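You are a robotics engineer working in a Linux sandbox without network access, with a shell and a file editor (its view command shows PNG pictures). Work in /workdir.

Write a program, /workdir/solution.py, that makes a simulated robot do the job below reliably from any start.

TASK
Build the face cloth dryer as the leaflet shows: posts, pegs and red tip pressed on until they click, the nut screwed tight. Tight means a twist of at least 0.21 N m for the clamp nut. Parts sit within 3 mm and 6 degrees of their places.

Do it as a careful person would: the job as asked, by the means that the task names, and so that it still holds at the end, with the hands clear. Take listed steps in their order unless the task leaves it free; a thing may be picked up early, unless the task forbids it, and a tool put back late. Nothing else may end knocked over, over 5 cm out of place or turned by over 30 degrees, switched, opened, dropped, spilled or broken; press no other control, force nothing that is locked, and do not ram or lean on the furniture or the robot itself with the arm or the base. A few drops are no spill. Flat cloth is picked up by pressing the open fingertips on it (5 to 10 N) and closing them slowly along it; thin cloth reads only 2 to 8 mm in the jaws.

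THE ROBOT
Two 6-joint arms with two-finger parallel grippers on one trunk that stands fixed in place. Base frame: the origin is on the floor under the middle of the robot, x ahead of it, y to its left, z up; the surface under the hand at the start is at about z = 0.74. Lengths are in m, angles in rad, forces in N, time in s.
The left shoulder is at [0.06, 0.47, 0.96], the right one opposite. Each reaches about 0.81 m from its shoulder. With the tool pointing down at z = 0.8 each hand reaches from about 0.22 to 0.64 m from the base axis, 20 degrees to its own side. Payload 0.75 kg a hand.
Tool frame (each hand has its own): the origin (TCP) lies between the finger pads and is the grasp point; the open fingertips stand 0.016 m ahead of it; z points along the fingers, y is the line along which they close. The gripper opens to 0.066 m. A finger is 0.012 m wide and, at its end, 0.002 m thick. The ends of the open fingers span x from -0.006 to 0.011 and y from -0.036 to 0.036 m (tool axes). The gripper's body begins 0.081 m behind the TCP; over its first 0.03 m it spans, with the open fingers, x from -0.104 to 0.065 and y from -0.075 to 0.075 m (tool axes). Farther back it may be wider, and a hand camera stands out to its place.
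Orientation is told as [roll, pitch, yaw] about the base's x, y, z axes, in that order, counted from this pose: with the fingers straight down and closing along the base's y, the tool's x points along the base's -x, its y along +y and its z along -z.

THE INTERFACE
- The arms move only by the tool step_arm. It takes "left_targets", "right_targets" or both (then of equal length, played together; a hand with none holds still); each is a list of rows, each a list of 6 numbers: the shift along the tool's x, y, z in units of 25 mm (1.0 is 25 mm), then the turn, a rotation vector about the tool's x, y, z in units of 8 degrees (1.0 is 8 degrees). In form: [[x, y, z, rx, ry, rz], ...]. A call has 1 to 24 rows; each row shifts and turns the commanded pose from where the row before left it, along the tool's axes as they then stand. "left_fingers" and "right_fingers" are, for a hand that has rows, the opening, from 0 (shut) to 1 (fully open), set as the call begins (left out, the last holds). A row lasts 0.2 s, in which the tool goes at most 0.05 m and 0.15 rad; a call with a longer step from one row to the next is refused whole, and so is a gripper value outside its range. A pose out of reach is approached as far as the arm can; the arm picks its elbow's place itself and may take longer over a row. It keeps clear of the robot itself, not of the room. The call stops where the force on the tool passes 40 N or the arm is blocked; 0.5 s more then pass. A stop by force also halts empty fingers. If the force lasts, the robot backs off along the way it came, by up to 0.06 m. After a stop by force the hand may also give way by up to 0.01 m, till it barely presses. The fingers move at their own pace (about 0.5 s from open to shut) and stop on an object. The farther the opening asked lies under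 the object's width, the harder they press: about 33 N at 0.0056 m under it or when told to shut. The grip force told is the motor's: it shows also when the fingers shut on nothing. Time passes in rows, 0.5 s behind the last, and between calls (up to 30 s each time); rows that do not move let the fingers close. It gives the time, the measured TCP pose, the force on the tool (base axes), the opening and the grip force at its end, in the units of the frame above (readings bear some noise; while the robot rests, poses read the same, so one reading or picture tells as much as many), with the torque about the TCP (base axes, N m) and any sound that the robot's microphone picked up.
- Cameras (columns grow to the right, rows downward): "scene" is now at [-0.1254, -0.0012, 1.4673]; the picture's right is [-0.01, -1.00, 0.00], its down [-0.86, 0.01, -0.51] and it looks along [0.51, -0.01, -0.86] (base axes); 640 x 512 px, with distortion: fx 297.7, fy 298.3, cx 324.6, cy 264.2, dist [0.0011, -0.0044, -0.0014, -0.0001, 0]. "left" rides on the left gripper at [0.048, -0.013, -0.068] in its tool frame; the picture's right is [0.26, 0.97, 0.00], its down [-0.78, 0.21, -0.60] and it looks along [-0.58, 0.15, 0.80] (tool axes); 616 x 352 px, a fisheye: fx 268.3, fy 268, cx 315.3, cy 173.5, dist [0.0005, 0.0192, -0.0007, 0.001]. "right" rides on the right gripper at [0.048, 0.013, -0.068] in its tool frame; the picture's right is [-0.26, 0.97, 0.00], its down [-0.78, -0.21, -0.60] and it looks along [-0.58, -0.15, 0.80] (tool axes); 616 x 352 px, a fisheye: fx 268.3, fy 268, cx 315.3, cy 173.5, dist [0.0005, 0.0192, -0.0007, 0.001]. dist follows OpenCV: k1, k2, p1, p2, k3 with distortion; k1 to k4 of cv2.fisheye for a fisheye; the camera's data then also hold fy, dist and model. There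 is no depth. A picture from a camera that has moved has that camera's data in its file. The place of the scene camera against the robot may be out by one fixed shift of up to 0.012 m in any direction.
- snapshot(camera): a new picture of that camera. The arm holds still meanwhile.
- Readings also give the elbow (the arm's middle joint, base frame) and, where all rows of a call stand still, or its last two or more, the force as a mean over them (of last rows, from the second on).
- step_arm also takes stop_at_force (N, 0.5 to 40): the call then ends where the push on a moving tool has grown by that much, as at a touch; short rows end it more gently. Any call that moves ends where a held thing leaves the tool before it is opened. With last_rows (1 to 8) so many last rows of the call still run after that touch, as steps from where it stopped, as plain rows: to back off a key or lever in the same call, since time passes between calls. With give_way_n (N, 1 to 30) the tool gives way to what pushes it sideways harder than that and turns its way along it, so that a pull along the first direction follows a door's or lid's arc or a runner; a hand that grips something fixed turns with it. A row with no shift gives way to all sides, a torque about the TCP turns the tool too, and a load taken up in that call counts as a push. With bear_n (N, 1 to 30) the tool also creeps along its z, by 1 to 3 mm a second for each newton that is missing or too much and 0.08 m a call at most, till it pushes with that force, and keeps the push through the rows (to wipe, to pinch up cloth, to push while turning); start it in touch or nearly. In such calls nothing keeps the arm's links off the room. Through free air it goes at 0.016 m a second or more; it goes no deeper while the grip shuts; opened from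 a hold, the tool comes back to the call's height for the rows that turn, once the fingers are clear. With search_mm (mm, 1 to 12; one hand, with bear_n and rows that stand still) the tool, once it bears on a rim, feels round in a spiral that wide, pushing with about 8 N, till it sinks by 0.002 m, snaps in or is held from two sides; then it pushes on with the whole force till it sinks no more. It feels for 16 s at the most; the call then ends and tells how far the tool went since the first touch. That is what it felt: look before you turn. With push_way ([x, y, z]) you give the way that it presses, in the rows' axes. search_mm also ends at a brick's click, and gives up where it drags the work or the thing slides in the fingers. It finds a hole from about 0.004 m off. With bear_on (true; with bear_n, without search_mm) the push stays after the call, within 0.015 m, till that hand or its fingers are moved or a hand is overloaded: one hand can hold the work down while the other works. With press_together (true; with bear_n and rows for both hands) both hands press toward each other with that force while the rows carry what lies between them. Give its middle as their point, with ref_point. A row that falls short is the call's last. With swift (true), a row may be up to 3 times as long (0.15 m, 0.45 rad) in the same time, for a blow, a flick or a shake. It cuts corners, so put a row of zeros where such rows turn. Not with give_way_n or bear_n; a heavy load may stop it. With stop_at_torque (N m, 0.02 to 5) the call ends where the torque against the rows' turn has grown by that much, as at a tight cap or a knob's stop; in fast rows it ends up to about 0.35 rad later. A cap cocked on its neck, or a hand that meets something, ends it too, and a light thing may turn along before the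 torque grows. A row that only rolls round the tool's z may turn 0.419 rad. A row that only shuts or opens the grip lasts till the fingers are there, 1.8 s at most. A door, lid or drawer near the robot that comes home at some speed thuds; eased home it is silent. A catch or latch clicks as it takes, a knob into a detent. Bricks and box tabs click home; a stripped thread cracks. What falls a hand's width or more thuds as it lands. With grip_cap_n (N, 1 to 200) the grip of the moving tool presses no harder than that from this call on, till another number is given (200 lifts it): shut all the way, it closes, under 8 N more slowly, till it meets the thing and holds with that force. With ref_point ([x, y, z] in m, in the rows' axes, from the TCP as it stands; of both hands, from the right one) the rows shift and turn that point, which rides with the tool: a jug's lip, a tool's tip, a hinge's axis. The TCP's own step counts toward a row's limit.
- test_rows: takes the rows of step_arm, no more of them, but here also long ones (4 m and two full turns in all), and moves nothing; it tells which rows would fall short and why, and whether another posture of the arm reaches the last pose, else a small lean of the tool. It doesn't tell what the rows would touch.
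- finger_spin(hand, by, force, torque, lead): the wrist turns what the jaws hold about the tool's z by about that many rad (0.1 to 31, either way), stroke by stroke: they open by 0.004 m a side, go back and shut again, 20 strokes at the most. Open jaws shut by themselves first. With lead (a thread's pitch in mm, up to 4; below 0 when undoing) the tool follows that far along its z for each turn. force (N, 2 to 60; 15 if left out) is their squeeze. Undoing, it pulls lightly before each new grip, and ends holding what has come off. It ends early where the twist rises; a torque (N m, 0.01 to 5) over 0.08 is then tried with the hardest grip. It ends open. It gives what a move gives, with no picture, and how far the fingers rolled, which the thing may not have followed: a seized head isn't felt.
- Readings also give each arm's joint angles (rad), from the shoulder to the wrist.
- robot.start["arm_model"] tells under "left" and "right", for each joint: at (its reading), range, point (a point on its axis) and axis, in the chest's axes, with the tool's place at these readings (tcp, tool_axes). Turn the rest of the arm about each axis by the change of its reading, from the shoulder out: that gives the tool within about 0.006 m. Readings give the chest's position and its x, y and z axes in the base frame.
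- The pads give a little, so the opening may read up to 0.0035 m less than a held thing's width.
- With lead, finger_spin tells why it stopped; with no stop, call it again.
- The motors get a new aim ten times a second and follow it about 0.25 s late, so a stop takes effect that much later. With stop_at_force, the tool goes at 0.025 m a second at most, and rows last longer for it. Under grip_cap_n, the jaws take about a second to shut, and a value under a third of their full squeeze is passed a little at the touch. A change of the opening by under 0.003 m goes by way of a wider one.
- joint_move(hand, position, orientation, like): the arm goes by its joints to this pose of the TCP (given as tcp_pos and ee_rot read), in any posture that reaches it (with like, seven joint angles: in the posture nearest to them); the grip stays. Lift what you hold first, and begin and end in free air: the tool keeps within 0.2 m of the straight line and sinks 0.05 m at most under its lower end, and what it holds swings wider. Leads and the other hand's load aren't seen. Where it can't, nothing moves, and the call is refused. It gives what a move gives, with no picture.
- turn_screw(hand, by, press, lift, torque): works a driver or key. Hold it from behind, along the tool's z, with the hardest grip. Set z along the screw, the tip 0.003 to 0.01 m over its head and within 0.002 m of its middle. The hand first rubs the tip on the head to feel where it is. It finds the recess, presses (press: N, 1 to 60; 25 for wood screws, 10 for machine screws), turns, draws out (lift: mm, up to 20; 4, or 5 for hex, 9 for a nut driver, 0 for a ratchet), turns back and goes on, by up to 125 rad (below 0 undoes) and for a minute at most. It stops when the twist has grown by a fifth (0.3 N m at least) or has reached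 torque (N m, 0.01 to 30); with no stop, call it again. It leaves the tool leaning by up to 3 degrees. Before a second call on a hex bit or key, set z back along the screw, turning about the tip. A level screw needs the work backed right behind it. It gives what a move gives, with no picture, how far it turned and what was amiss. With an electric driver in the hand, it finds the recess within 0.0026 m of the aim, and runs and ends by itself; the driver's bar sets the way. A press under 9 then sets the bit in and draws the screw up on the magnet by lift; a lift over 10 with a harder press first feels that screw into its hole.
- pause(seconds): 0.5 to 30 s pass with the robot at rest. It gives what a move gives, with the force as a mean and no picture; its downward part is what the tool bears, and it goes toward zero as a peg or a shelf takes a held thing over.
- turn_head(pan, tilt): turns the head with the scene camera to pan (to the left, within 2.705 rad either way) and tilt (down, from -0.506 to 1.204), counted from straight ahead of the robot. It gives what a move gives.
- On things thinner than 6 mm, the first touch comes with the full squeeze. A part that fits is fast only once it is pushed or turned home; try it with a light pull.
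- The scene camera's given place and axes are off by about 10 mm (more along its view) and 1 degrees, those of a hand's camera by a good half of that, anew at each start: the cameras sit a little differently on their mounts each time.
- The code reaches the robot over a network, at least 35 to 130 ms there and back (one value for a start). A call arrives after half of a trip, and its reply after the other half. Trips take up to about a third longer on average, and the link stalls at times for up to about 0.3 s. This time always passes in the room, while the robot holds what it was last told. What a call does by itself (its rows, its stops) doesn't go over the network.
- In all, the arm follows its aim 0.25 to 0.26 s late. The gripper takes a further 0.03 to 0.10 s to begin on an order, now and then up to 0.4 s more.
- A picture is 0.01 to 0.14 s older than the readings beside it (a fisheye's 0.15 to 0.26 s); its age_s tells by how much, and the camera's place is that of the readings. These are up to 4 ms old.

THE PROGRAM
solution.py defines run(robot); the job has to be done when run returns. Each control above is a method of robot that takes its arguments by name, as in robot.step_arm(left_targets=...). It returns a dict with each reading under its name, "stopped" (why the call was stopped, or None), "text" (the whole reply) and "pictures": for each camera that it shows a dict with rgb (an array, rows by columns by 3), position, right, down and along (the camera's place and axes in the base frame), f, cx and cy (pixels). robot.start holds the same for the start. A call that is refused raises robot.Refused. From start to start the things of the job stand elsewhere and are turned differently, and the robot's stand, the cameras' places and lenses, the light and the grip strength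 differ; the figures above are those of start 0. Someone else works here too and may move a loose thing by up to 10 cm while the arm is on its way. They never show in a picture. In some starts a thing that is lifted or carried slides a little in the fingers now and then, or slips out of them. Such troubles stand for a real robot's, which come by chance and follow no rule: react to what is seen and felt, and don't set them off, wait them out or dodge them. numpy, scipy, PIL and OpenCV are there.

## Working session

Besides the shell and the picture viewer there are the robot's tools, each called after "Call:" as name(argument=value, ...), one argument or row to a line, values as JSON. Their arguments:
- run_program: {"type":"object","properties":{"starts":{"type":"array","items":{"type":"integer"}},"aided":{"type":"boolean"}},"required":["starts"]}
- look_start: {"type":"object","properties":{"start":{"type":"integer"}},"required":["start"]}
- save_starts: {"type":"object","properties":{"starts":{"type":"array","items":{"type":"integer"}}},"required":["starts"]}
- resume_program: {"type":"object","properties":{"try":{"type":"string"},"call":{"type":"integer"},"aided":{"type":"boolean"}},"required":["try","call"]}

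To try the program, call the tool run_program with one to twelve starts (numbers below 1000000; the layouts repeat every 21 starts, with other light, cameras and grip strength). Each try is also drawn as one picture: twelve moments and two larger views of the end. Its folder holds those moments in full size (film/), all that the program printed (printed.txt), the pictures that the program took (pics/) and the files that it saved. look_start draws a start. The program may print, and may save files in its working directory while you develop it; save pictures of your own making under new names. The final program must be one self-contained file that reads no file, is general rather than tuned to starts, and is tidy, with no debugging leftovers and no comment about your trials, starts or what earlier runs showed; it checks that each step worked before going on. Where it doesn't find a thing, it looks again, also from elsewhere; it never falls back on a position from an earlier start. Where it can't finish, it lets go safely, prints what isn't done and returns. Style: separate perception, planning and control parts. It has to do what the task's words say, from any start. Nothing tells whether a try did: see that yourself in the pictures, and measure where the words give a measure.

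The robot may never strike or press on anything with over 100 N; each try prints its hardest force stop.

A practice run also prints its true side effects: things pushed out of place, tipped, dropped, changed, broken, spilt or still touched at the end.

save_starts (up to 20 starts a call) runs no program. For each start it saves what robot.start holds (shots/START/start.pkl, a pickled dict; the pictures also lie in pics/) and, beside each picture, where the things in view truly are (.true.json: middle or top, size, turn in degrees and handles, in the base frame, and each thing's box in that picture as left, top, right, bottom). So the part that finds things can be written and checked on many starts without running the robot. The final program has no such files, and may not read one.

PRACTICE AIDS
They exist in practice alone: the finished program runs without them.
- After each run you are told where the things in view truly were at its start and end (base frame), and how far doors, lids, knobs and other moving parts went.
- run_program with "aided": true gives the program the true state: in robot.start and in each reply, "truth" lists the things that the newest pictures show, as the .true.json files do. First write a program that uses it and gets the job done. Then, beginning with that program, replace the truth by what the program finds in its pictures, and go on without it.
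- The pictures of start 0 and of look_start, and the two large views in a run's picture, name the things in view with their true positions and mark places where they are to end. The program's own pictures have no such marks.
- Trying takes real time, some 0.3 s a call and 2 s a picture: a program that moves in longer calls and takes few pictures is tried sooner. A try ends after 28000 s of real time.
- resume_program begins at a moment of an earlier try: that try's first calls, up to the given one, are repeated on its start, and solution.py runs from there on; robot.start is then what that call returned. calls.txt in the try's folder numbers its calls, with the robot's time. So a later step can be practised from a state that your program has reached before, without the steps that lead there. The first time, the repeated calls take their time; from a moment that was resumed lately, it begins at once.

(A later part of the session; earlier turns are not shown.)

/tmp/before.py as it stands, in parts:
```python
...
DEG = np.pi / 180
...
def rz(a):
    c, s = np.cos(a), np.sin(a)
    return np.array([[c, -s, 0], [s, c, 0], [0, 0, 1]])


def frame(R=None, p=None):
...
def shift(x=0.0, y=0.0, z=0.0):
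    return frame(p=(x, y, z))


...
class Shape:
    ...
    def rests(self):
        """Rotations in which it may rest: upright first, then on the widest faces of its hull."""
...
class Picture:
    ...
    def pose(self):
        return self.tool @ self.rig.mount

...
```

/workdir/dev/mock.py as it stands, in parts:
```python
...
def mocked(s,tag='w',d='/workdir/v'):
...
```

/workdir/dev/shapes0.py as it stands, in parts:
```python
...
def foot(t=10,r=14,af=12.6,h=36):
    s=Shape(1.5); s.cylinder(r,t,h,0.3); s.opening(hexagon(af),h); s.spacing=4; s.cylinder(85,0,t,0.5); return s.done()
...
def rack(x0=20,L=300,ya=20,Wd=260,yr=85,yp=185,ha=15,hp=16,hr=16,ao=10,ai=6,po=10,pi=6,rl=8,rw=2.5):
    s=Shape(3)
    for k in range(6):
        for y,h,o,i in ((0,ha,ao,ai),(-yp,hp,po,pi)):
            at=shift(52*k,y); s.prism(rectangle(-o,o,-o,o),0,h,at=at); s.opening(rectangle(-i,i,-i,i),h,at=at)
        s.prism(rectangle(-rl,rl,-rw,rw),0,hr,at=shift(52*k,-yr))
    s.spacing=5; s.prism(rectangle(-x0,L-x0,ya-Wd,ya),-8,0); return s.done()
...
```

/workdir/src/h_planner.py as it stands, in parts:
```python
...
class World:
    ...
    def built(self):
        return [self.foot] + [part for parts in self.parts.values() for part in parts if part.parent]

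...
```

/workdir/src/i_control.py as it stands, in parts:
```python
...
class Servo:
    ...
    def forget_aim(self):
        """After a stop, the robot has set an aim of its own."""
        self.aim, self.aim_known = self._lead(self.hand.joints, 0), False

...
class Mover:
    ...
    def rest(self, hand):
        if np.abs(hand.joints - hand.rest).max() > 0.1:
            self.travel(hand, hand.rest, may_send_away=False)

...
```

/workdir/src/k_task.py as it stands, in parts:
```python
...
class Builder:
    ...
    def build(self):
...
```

View /workdir/runs/035_start103/film.png

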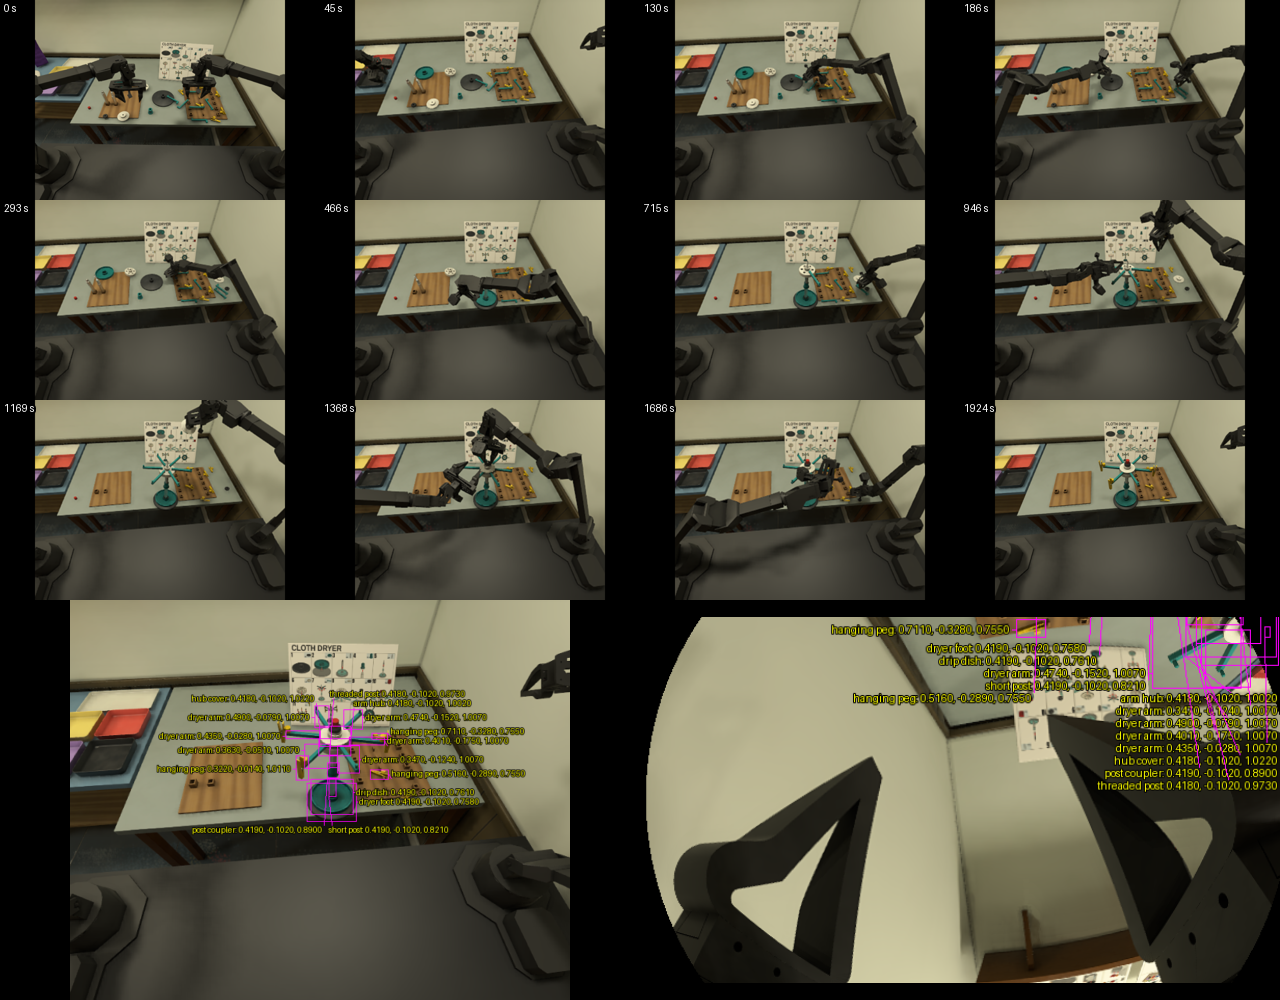

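View /workdir/runs/035_start100/film.png

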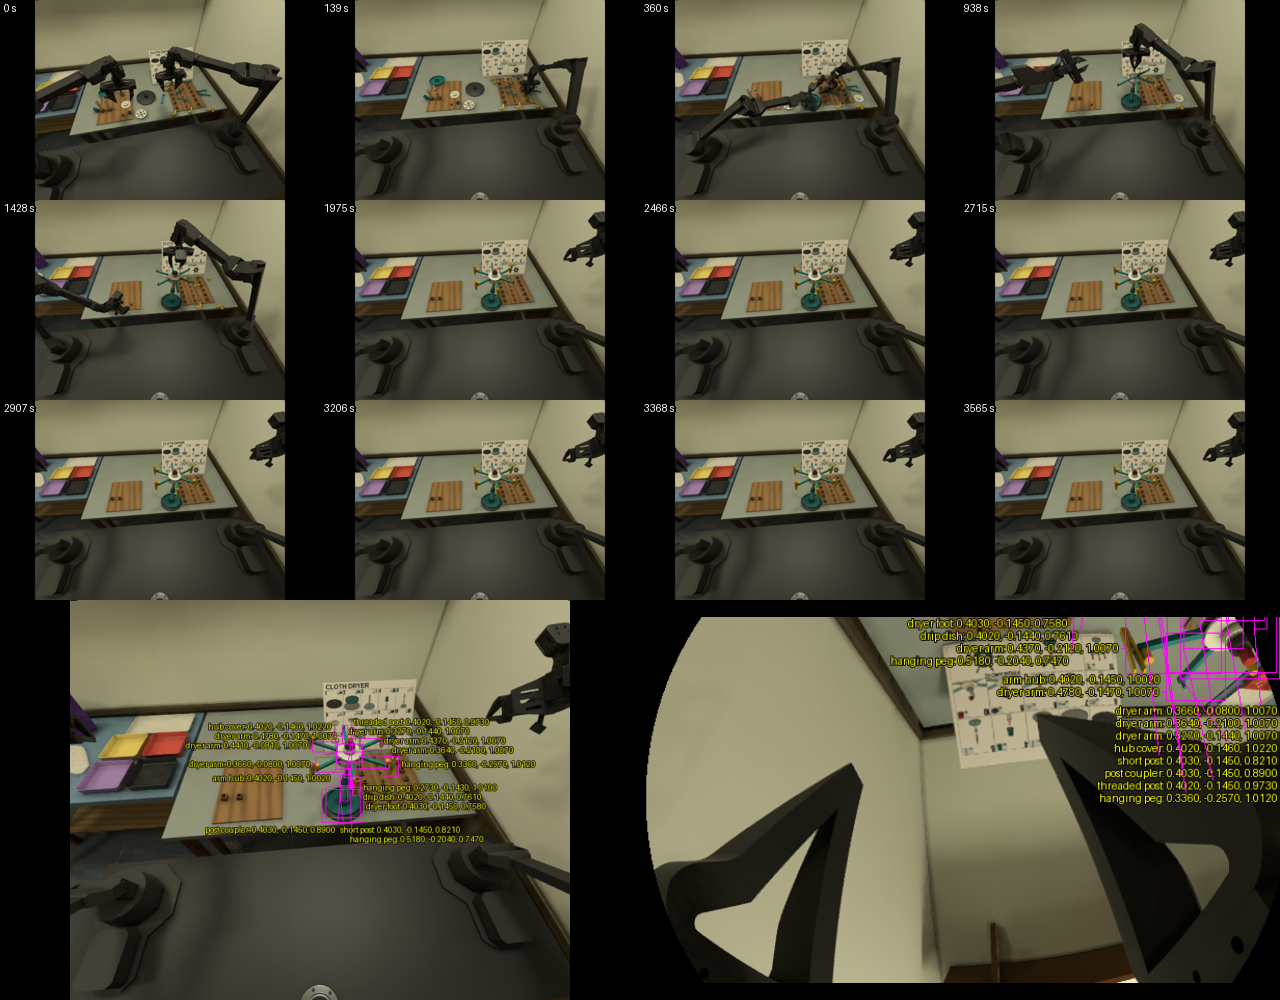

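View /workdir/v/108.png

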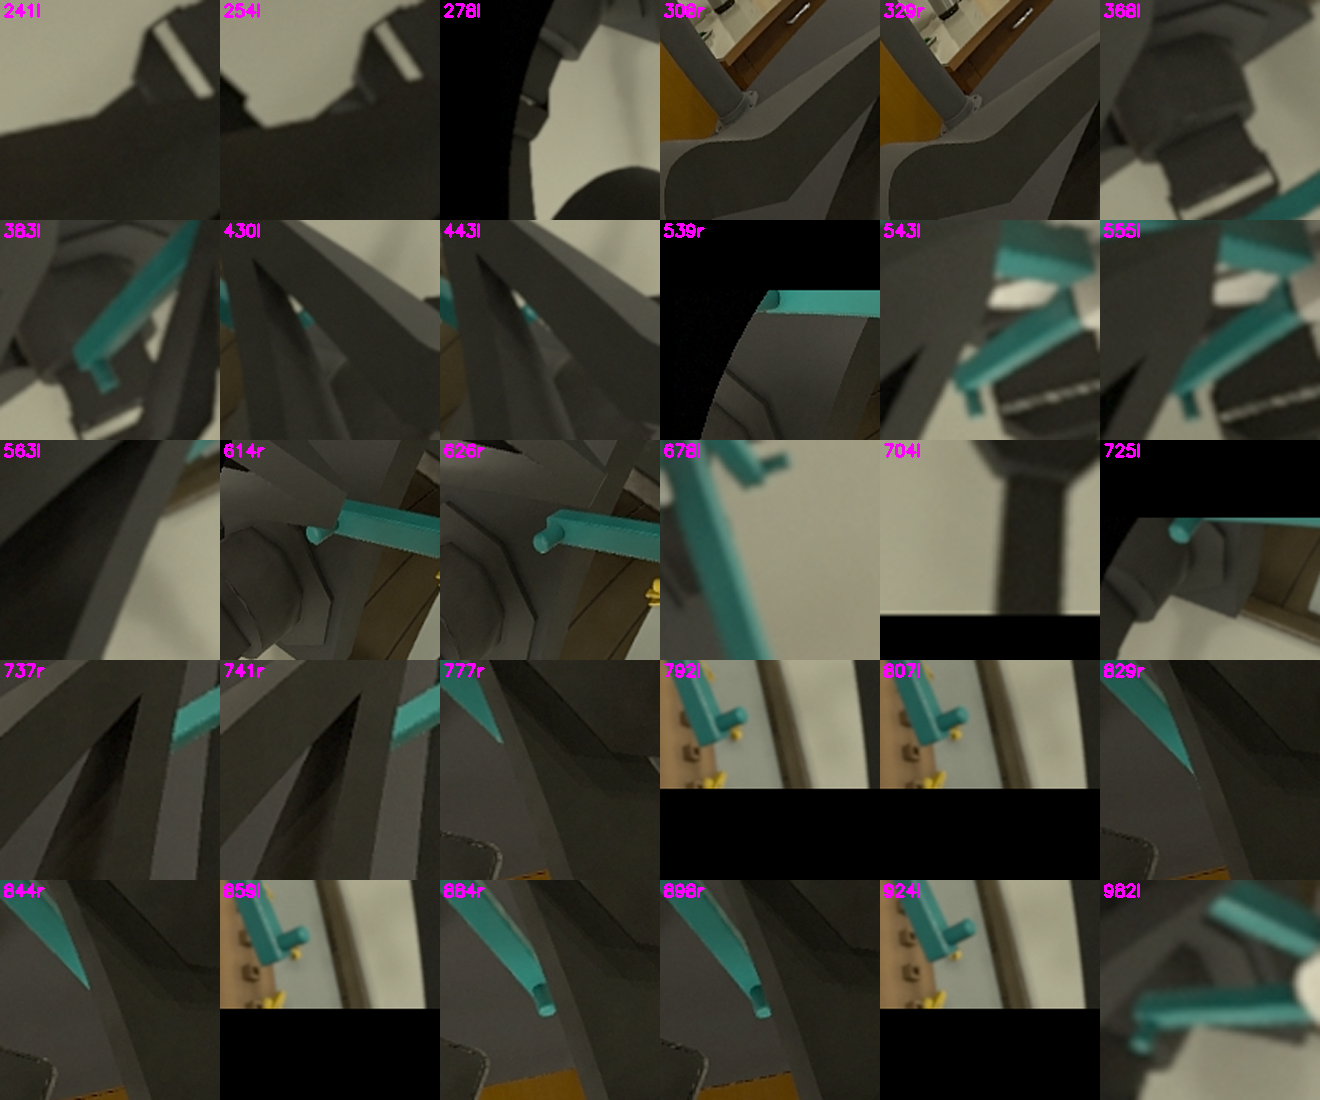

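View /workdir/v/104.png

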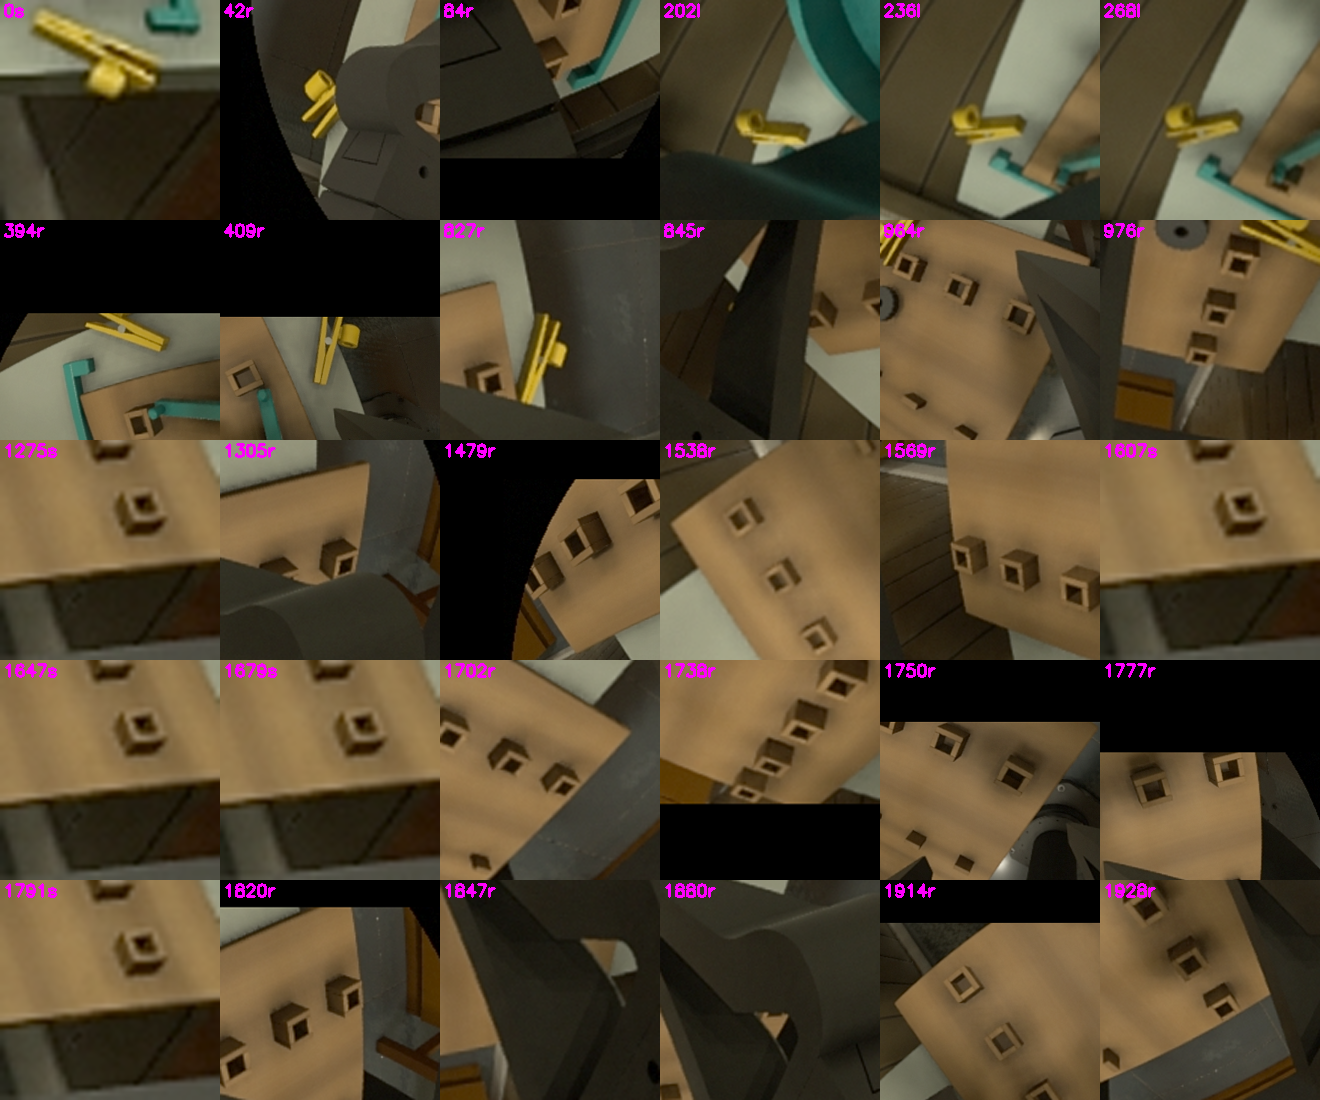

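```bash
cd /workdir/dev; python t135.py 035_start108 0.245 -0.166 1.012 0.045 24 983 1999; python t135.py 035_start104 0.42 -0.38 0.75 0.2 24 390 960; sed -n 780,850p ../runs/035_start104/calls.txt | awk '{printf "%s:%s%s ",$1,$2,substr($4,1,2)}'; cat ../src/j_scout.py | sed -n 120,227p
```

```text
23 [1000, 1001, 1003, 1004, 1014, 1015, 1056, 1059, 1068, 1094, 1095, 1110, 1123, 1135, 1138, 1150, 1169, 1197, 1200, 1211, 1259, 1262, 1271]
23 [392, 394, 397, 400, 402, 405, 409, 661, 671, 821, 823, 825, 827, 829, 831, 839, 841, 843, 845, 952, 955, 957, 959]
780:1287.3st 781:1287.3sn 782:1288.4st 783:1289.5jo 784:1294.2st 785:1294.3sn 786:1296.9st 787:1297.0sn 788:1299.6st 789:1299.7sn 790:1302.2st 791:1302.3sn 792:1306.1st 793:1325.6st 794:1325.7sn 795:1327.5st 796:1328.3jo 797:1329.1jo 798:1330.5st 799:1331.3jo 800:1332.1jo 801:1333.1st 802:1334.7st 803:1338.1st 804:1340.3st 805:1345.3st 806:1345.4sn 807:1345.5sn 808:1347.3st 809:1348.1jo 810:1349.5st 811:1350.5st 812:1351.5st 813:1353.1st 814:1357.0st 815:1362.5st 816:1363.8st 817:1364.9jo 818:1366.5st 819:1371.8st 820:1372.0sn 821:1372.1sn 822:1373.9st 823:1374.7jo 824:1376.1st 825:1376.9jo 826:1377.9st 827:1378.9st 828:1380.5st 829:1382.5st 830:1383.5jo 831:1387.8st 832:1391.4st 833:1396.0st 834:1398.6st 835:1398.7sn 836:1398.8sn 837:1400.4st 838:1400.5sn 839:1400.6sn 840:1402.1jo 841:1402.9jo 842:1403.7jo 843:1404.5jo 844:1405.7st 845:1408.7st 846:1411.7st 847:1414.7st 848:1415.7st 849:1415.8sn 850:1415.9sn         for rig in rigs:
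            own = [picture for picture in pictures if picture.rig is rig]
            balance_white(rig, own, world.height)
            Fit(own[:4], {}, rigs=[rig], steady=True).run((40, 25, 15, 8), (4, 3, 2))
            for picture in own:
                picture.refresh()
            balance_white(rig, own, world.height)
        boards = {body: spread([15, 15, 0.3], [0.1, 0.1, 2]) for body in (world.board, world.rack)}
        Fit(pictures, boards, rigs=rigs).run((50, 35, 20, 12, 8, 5), (4, 3, 2, 1.5, 1.2))
        Fit(pictures, {world.leaflet: spread([20, 20, 0.5], [0.1, 0.1, 3])}, steady=True).run((25, 15, 8, 4), (3, 2))
        Fit([overview], {body: spread(0.1, 0.01) for body in boards}, rigs=[overview.rig], steady=True).run((12, 8, 5, 3), (2, 1.5))
        corner = self._table_corner(pictures + [overview])
        if corner is not None:
            world.set_table(corner)
        self._expect_posts()
        for name in ("short post", "threaded post"):
            post = world.parts[name][0]
            Fit(best_pictures(pictures, post, 5), {post: spread([1.5, 1.5, 0.7], [1, 1, 2])}, world.things(post)).run()
        for lens in self.lenses.values():
            lens.refresh()

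    def _find(self, pictures, low, high):
        """Look for all parts that have no known place; tell the names and places of what shows but is not made out."""
        world = self.world
        finder = Finder(pictures, world.things(), world.height, self.rng)
        for name in ("foot", "dish", "hub", "cover", "coupler", "red tip", "nut", "peg", "arm"):
            kind = world.parts[name][0].kind
            near = np.maximum(low, [world.front_edge + 0.01, -9]) if kind.colour == "dark" else low
            for upright in [True] * kind.stands + [False] * (not kind.stands or world.surveyed and name != "foot"):
                missing = [part for part in world.parts[name] if part.pose is None]
                if missing:
                    finder.find(missing, near, high, upright)
        return finder.hints

    def _look_closer(self, hints):
        for name, place in hints[:5]:
            if any(part.name == name for part in self.missing()):
                note(" closer", name, place)
                self._find(self._tour(place[:2] - 0.06, place[:2] + 0.06, 5), place[:2] - 0.09, place[:2] + 0.09)

    def missing(self):
        return [part for parts in self.world.parts.values() for part in parts if part.pose is None]

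    def _search(self, low, high, count):
        """Look for the missing parts on a stretch of the table, from new viewpoints."""
        low, high = np.maximum(low, self._corners()[0]), np.minimum(high, self._corners()[1])
        if (high > low).all():
            note(" search", [part.name for part in self.missing()], low, high)
            self._look_closer(self._find(self._tour(low, high, count), low, high))

    def _follow_dryer(self, picture):
        """If the dryer has been shifted, measure it anew."""
        world, foot = self.world, self.world.foot
        dryer, others = together(world.built()), world.things(*world.built())
        before = support([picture], dryer, others)[0]
        for far in (35, 8):
            Fit([picture], {dryer: spread([far, far, 0.3], [0.1, 0.1, 10])}, others, steady=True).lock_on(self.rng)
        note(" dryer", fmt(offset(dryer.pose, foot.pose)), before, support([picture], dryer, others))
        if (np.abs(dryer.pose - foot.pose)[:3, 3].max() > 5 * MM
                and support([picture], dryer, others)[0] > max(before + 0.12, self.SURE)):
            change = dryer.pose @ inv(foot.pose)
            for part in dryer.members:
                part.pose = change @ part.pose
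            world.foot_placed &= len(dryer.members) > 1

    def _follow_boards(self, picture):
        """If someone has moved a board, measure it anew, with all that lay on it."""
        world = self.world
        for board, seen in zip((world.board, world.rack), self._boards_in(picture)):
            change, others = seen.pose @ inv(board.pose), world.built()
            corners = apply(board.pose, board.shape.corners[-1])
            note(" board", board.name, np.abs(apply(change, corners) - corners).max(), support([picture], seen, others), support([picture], board, others))
            if np.abs(apply(change, corners) - corners).max() < 12 * MM or (
                    support([picture], seen, others)[0] < support([picture], board, others)[0] + 0.1):
                continue
            lying = world.loose(*(hand.load for hand in world.hands))
            riders = [part for part in lying if ground_at(part.middle[None], [board], 0.0)[0]]
            for body in [board] + riders:
                body.pose = change @ body.pose
            low, high = board.middle[:2] - 0.22, board.middle[:2] + 0.22
            pictures = self._tour(np.maximum(low, self._corners()[0]), high, 10)
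            Fit(pictures, {board: spread([8, 8, 0.3], [0.1, 0.1, 1.5])}, steady=True).run((20, 12, 8, 5), (3, 2, 1.5, 1.2))
            for part in riders:
                part.pose = board.pose @ inv(seen.pose) @ part.pose
            for part in lying:
                if part.colour and (np.abs(part.middle - board.middle) < 0.21).all():
                    part.pose = None
            self._find(pictures, np.maximum(low, self._corners()[0]), high)

    def search_missing(self, wanted):
        """Look for parts that were just lost, first near by; and all over the table if none of the wanted name is at hand."""
        world = self.world
        lost = [part for part in self.missing() if part.last_seen is not None]
        if lost or world.foot.doubts or not any(hand.load for hand in world.hands):
            for hand in world.hands:
                self.mover.rest(hand)
            picture = self.link.scene_picture(self.overview.rig)
            if world.foot.pose is not None:
                self._follow_dryer(picture)
                world.foot.doubts = 0
            self._follow_boards(picture)
        for part in lost:
            if part.pose is None:
                self._search(part.last_seen[:2] - 0.14, part.last_seen[:2] + 0.14, 5)
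            part.last_seen = None
        spare = [part for part in world.parts[wanted] if part.pose is not None and not part.parent]
        if not spare or world.foot.pose is None or any(part.pose is None for part in lost):
            self._search(*self._corners(), 12)
```

View /workdir/v/108.png

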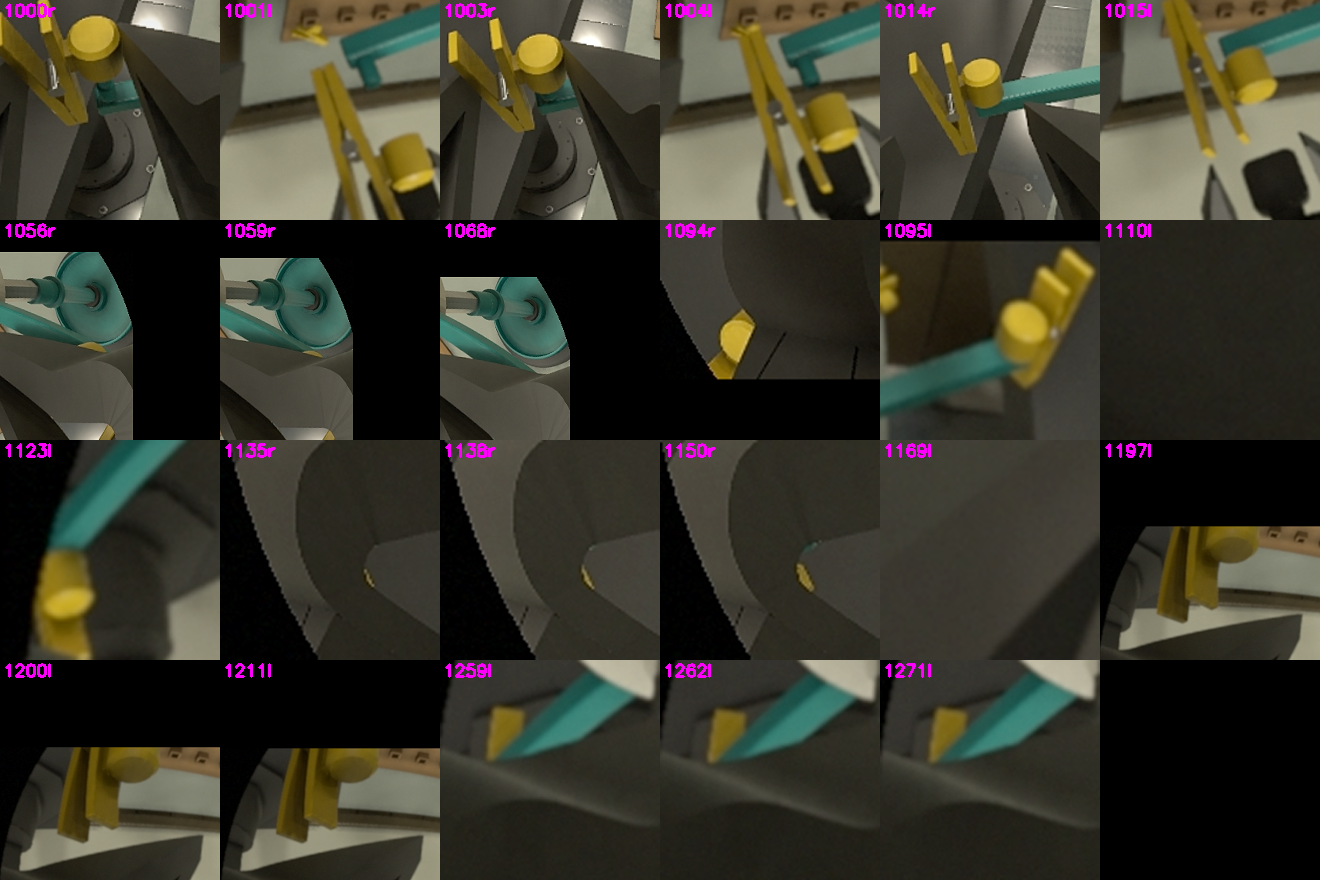

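View /workdir/v/104.png

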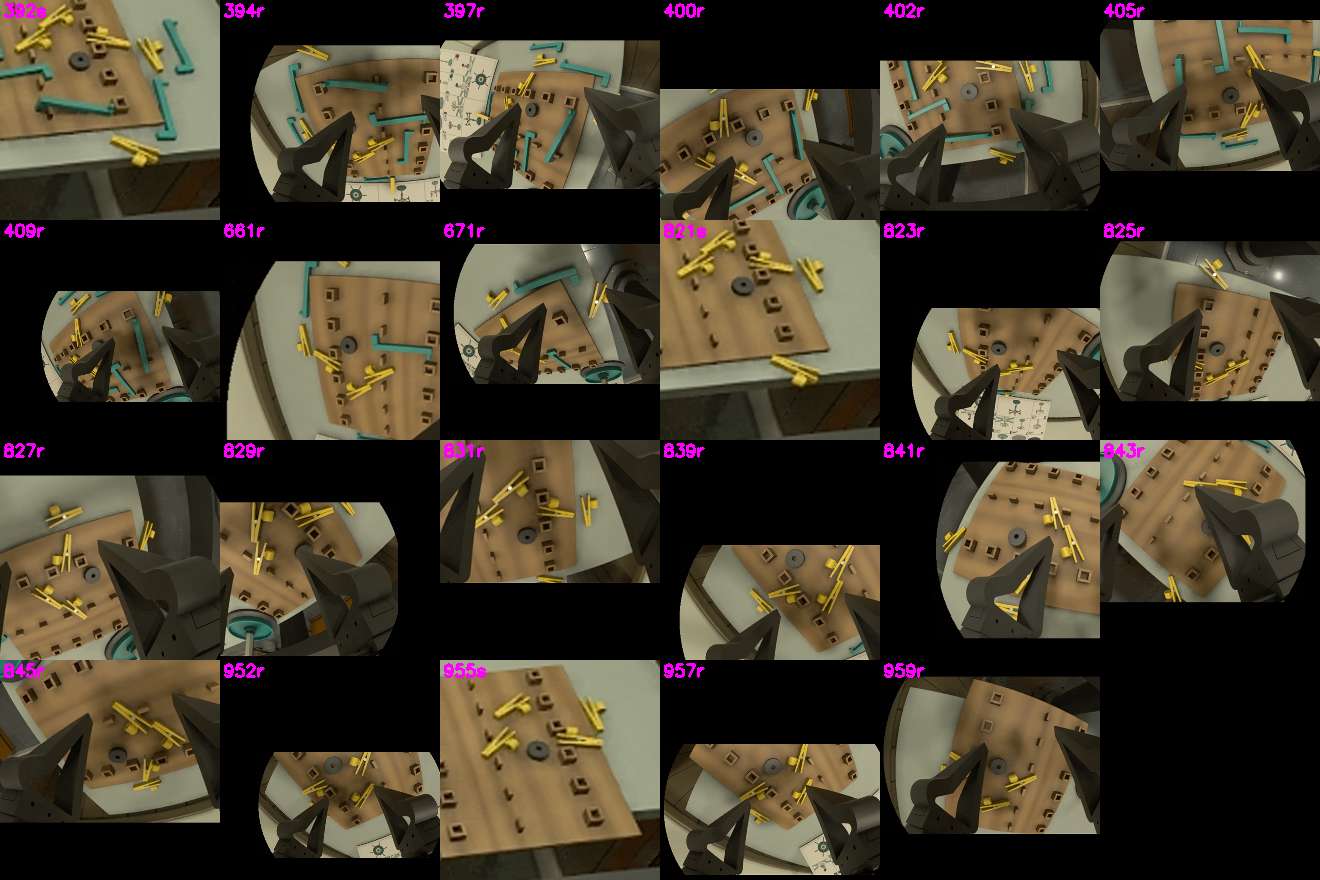

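```bash
cd /workdir/dev; sed -n '/^def find_path/,/^$/p' ../src/f_clearance.py; grep -n 'def find_path' -A62 ../src/f_clearance.py | tail -50; cat > t136.py <<'E'
from mock import *
for k in map(int,sys.argv[1:]):
    B=mocked('','peg5','/workdir/runs/033_start58'); W=B.world; W.foot_placed=True; t0=time.time()
    T=shift(.403,-.145,.74)@frame(rz(179*DEG-np.arctan2(*W.parts['hub'][0].pose[1::-1,0])))@shift(*-W.foot.pose[:3,3])
    for p in W.built(): p.pose=T@p.pose
    for h in W.hands: h.joints=h.rest.copy(); B.servos[h].forget_aim(); B.servos[h].aim_known=True
    peg=next(p for p in W.parts['peg'] if not p.parent); R=peg.shape.rests[1+k%2]
    peg.pose=frame(rz(k//2*np.pi/2-.17)@R,[.518,-.204,.747])@shift(*-peg.shape.middle); peg.failures=0
    core.note=lambda *w:print('%.0fs'%(time.time()-t0),*w,flush=True) if w[0].strip().split()[0] in ('pick','DRAG','grip','##','RESULT','drag') else None
    core.print=lambda *w:print('%.0fs !!'%(time.time()-t0),*w,flush=True); B.PATIENCE=4
    print('== case',k,W.rack.middle,np.round(peg.pose[:3,2],2)); B.build()
E
(timeout 50 python t136.py 0 1 2 > /tmp/a.txt 2>&1 &); timeout 50 python t136.py 4 5 6 > /tmp/b.txt 2>&1; cat /tmp/a.txt /tmp/b.txt | cut -c1-150; python t135.py 035_start100 0.518 -0.204 0.75 0.09 24 1100 1900 | cut -c1-600
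```

```text
def find_path(hand, goal, obstacles, front_edge, rng, strict, margin=20 * MM):
    """Postures after the present one, with straight free ways between them, that end at the goal; or None.

150-    """Postures after the present one, with straight free ways between them, that end at the goal; or None.
151-
152-    The margin is less near an end that has less room. A strict path gains it soon, and keeps a load well over the table.
153-    """
154-    ends = np.array([hand.joints, goal])
155-    room_at_ends, gain = hand.room(ends, obstacles), 0.12 if strict else 0.035
156-    least_x = min(front_edge + 0.04, hand.tools(ends)[:, 0, 3].min() - 5 * MM) - 0.06 * (not strict) if hand.load else 0.15
157-    leeway = 0.02 if np.isfinite(hand.strain(ends)).all() else 0.1
158-
159-    def free(q):
160-        away = np.linalg.norm((q[:, None] - ends) * hand.SWEEP, axis=2)
161-        needed = np.minimum(margin, (room_at_ends - 1.5 * MM + gain * away).min(1))
162-        ok = (np.isfinite(hand.strain(q)) | (away.min(1) < leeway)) & (hand.tools(q)[:, 0, 3] > least_x)
163-        ok[ok] = hand.room(q[ok], obstacles, margin + MM) > needed[ok]
164-        return ok
165-
166-    def way_free(a, b):
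167-        steps = int(np.abs(b - a) @ hand.SWEEP / (14 * MM)) + 2
168-        return free(np.linspace(a, b, steps)[2::5]).all() and free(np.linspace(a, b, steps)).all()
169-
170-    if way_free(*ends):
171-        return [goal]
172-    lifts = [hand.nearest(shift(z=up) @ hand.tools(ends) @ shift(z=-back), ends)
173-             for up in (0, 0.04, 0.09, 0.16) for back in (0, 0.04, 0.09) if up or back]
174-    lifts += [ends + [0, -a, a * b, 0, a * c, 0] for a in (0.2, 0.45) for b, c in ((0, 1), (0.7, 0))]
175-    nodes, known = np.vstack([ends] + [q[free(q)] for q in (np.nan_to_num(np.vstack(lifts), nan=9.0),)]), {}
176-    for attempt in range(5 if strict else 10):
177-        share = rng.random((min(40 + 20 * attempt, 140), 1))
178-        extra = ends[0] + share * (ends[1] - ends[0]) - [0, 0.25, 0, 0, 0, 0]
179-        extra = extra + rng.normal(size=extra.shape) * [0.2, 0.25, 0.25, 0.3, 0.4, 0.4] * (1 + 0.4 * (attempt % 5))
180-        nodes = np.vstack([nodes, extra[free(extra)]])
181-        steps = np.abs(nodes[:, None] - nodes)
182-        lengths = (steps * [1.7, 1.7, 1.3, 1, 1, 1]).max(2) + 0.5 * steps @ hand.SWEEP + 0.35
183-        for _ in range(60):
184-            for (a, b), ok in known.items():
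185-                lengths[a, b] = lengths[b, a] = lengths[a, b] * ok
186-            before = dijkstra(lengths, indices=0, return_predecessors=True)[1]
187-            route = [1]
188-            while before[route[0]] >= 0:
189-                route.insert(0, before[route[0]])
190-            if route[0] != 0:
191-                break
192-            for a, b in zip(route, route[1:]):
193-                if (a, b) not in known:
194-                    known[a, b] = way_free(nodes[a], nodes[b])
195-                if not known[a, b]:
196-                    break
197-            else:
198-                return list(nodes[route[1:]])
199-    return None
== case 0 [ 0.517 -0.36   0.752] [-0.06 -1.    0.01]
2s  pick peg 4.87 right [[inf, 0.53], [1.7, 0.53], [1.7, 0.53], [1.7, 0.53]]
2s   grip peg right miss [-0.  0. -0.] width 12.9/12.9
3s   grip peg left miss [ 0. -0.  0.] width 10.4/10.4
3s   grip peg right miss [-0. -0. -0.] width 30.3/30.3
3s !! the dryer is built
== case 1 [ 0.517 -0.36   0.752] [0.27 0.96 0.01]
2s  pick peg inf None [[inf, 0.53], [1.7, 0.53], [1.7, 0.53], [1.7, 0.53]]
8s DRAG peg [ 0.518 -0.204  0.747] [-0.055  0.     0.   ]
8s  pick peg inf None [[inf, 0.53], [1.7, 0.53], [1.7, 0.53], [1.7, 0.53]]
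11s DRAG peg [ 0.463 -0.204  0.747] [-0.029 -0.008  0.   ]
11s  pick peg inf None [[inf, 0.53], [1.7, 0.53], [1.7, 0.53], [1.7, 0.53]]
15s DRAG peg [ 0.434 -0.212  0.747] [-0.026  0.015  0.   ]
15s  pick peg inf None [[inf, 0.53], [1.7, 0.53], [1.7, 0.53], [1.7, 0.53]]
23s DRAG peg [ 0.408 -0.197  0.747] None
23s !! trying again: there is no way to take the peg
23s  pick peg inf None [[inf, 0.53], [1.7, 0.53], [1.7, 0.53], [1.7, 0.53]]
31s DRAG peg [ 0.408 -0.197  0.747] None
31s !! trying again: there is no way to take the peg
32s  pick peg inf None [[inf, 0.53], [1.7, 0.53], [1.7, 0.53], [1.7, 0.53]]
39s DRAG peg [ 0.408 -0.197  0.747] None
39s !! trying again: there is no way to take the peg
40s  pick peg inf None [[inf, 0.53], [1.7, 0.53], [1.7, 0.53], [1.7, 0.53]]
== case 4 [ 0.517 -0.36   0.752] [0.06 1.   0.01]
2s  pick peg inf None [[inf, 0.53], [1.7, 0.53], [1.7, 0.53], [1.7, 0.53]]
5s DRAG peg [ 0.518 -0.204  0.747] [0.09 0.   0.  ]
5s  pick peg 3.42 right [[inf, 0.53], [1.7, 0.53], [1.7, 0.53], [1.7, 0.53]]
5s   grip peg right miss [ 0.  0. -0.] width 30.3/30.3
6s   grip peg left miss [ 0. -0.  0.] width 9.8/9.8
6s   grip peg right miss [0. 0. 0.] width 30.3/30.3
6s !! the dryer is built
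== case 5 [ 0.517 -0.36   0.752] [-0.27 -0.96  0.01]
2s  pick peg inf None [[inf, 0.53], [1.7, 0.53], [1.7, 0.53], [1.7, 0.53]]
3s DRAG peg [ 0.518 -0.204  0.747] [ 0.029 -0.008  0.   ]
3s  pick peg inf None [[inf, 0.53], [1.7, 0.53], [1.7, 0.53], [1.7, 0.53]]
7s DRAG peg [ 0.547 -0.212  0.747] [0.026 0.015 0.   ]
7s  pick peg inf None [[inf, 0.53], [1.7, 0.53], [1.7, 0.53], [1.7, 0.53]]
9s DRAG peg [ 0.573 -0.197  0.747] [0.03 0.   0.  ]
9s  pick peg 1.29 right [[inf, 0.53], [1.7, 0.53], [1.7, 0.53], [1.7, 0.53]]
9s   grip peg right miss [0. 0. 0.] width 30.3/30.3
10s !! the dryer is built
== case 6 [ 0.517 -0.36   0.752] [-1.    0.06  0.01]
2s  pick peg inf None [[inf, 0.53], [1.7, 0.53], [1.7, 0.53], [1.7, 0.53]]
3s DRAG peg [ 0.518 -0.204  0.747] [0.   0.03 0.  ]
3s  pick peg inf None [[inf, 0.53], [1.7, 0.53], [1.7, 0.53], [1.7, 0.53]]
8s DRAG peg [ 0.518 -0.174  0.747] [ 0.029 -0.008  0.   ]
8s  pick peg inf None [[inf, 0.53], [1.7, 0.53], [1.7, 0.53], [1.7, 0.53]]
9s DRAG peg [ 0.547 -0.182  0.747] [-0.03  0.    0.  ]
9s  pick peg inf None [[inf, 0.53], [1.7, 0.53], [1.7, 0.53], [1.7, 0.53]]
15s DRAG peg [ 0.517 -0.182  0.747] [ 0.029 -0.008  0.   ]
15s  pick peg inf None [[inf, 0.53], [1.7, 0.53], [1.7, 0.53], [1.7, 0.53]]
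16s DRAG peg [ 0.546 -0.19   0.747] [-0.029  0.008  0.   ]
16s  pick peg inf None [[inf, 0.53], [1.7, 0.53], [1.7, 0.53], [1.7, 0.53]]
22s DRAG peg [ 0.517 -0.182  0.747] [ 0.029 -0.008  0.   ]
22s  pick peg inf None [[inf, 0.53], [1.7, 0.53], [1.7, 0.53], [1.7, 0.53]]
23s DRAG peg [ 0.546 -0.19   0.747] [-0.029  0.008  0.   ]
23s  pick peg inf None [[inf, 0.53], [1.7, 0.53], [1.7, 0.53], [1.7, 0.53]]
29s DRAG peg [ 0.517 -0.182  0.747] [ 0.029 -0.008  0.   ]
29s  pick peg inf None [[inf, 0.53], [1.7, 0.53], [1.7, 0.53], [1.7, 0.53]]
147 [1132, 1135, 1143, 1149, 1152, 1164, 1167, 1171, 1173, 1175, 1177, 1182, 1184, 1186, 1190, 1195, 1234, 1237, 1246, 1260, 1262, 1265, 1267, 1271, 1276, 1282, 1294, 1298, 1302, 1304, 1306, 1310, 1315, 1317, 1363, 1366, 1375, 1395, 1397, 1400, 1409, 1411, 1429, 1432, 1436, 1438, 1440, 1444, 1459, 1462, 1467, 1471, 1474, 1480, 1499, 1501, 1504, 1506, 1508, 1511, 1523, 1525, 1528, 1530, 1534, 1537, 1551, 1553, 1556, 1558, 1560, 1563, 1568, 1578, 1580, 1584, 1586, 1589, 1593, 1609, 1611, 1614, 1617, 1620, 1622, 1634, 1636, 1638, 1641, 1643, 1647, 1663, 1665, 1667, 1671, 1673, 1675, 1677, 1693, 1
```

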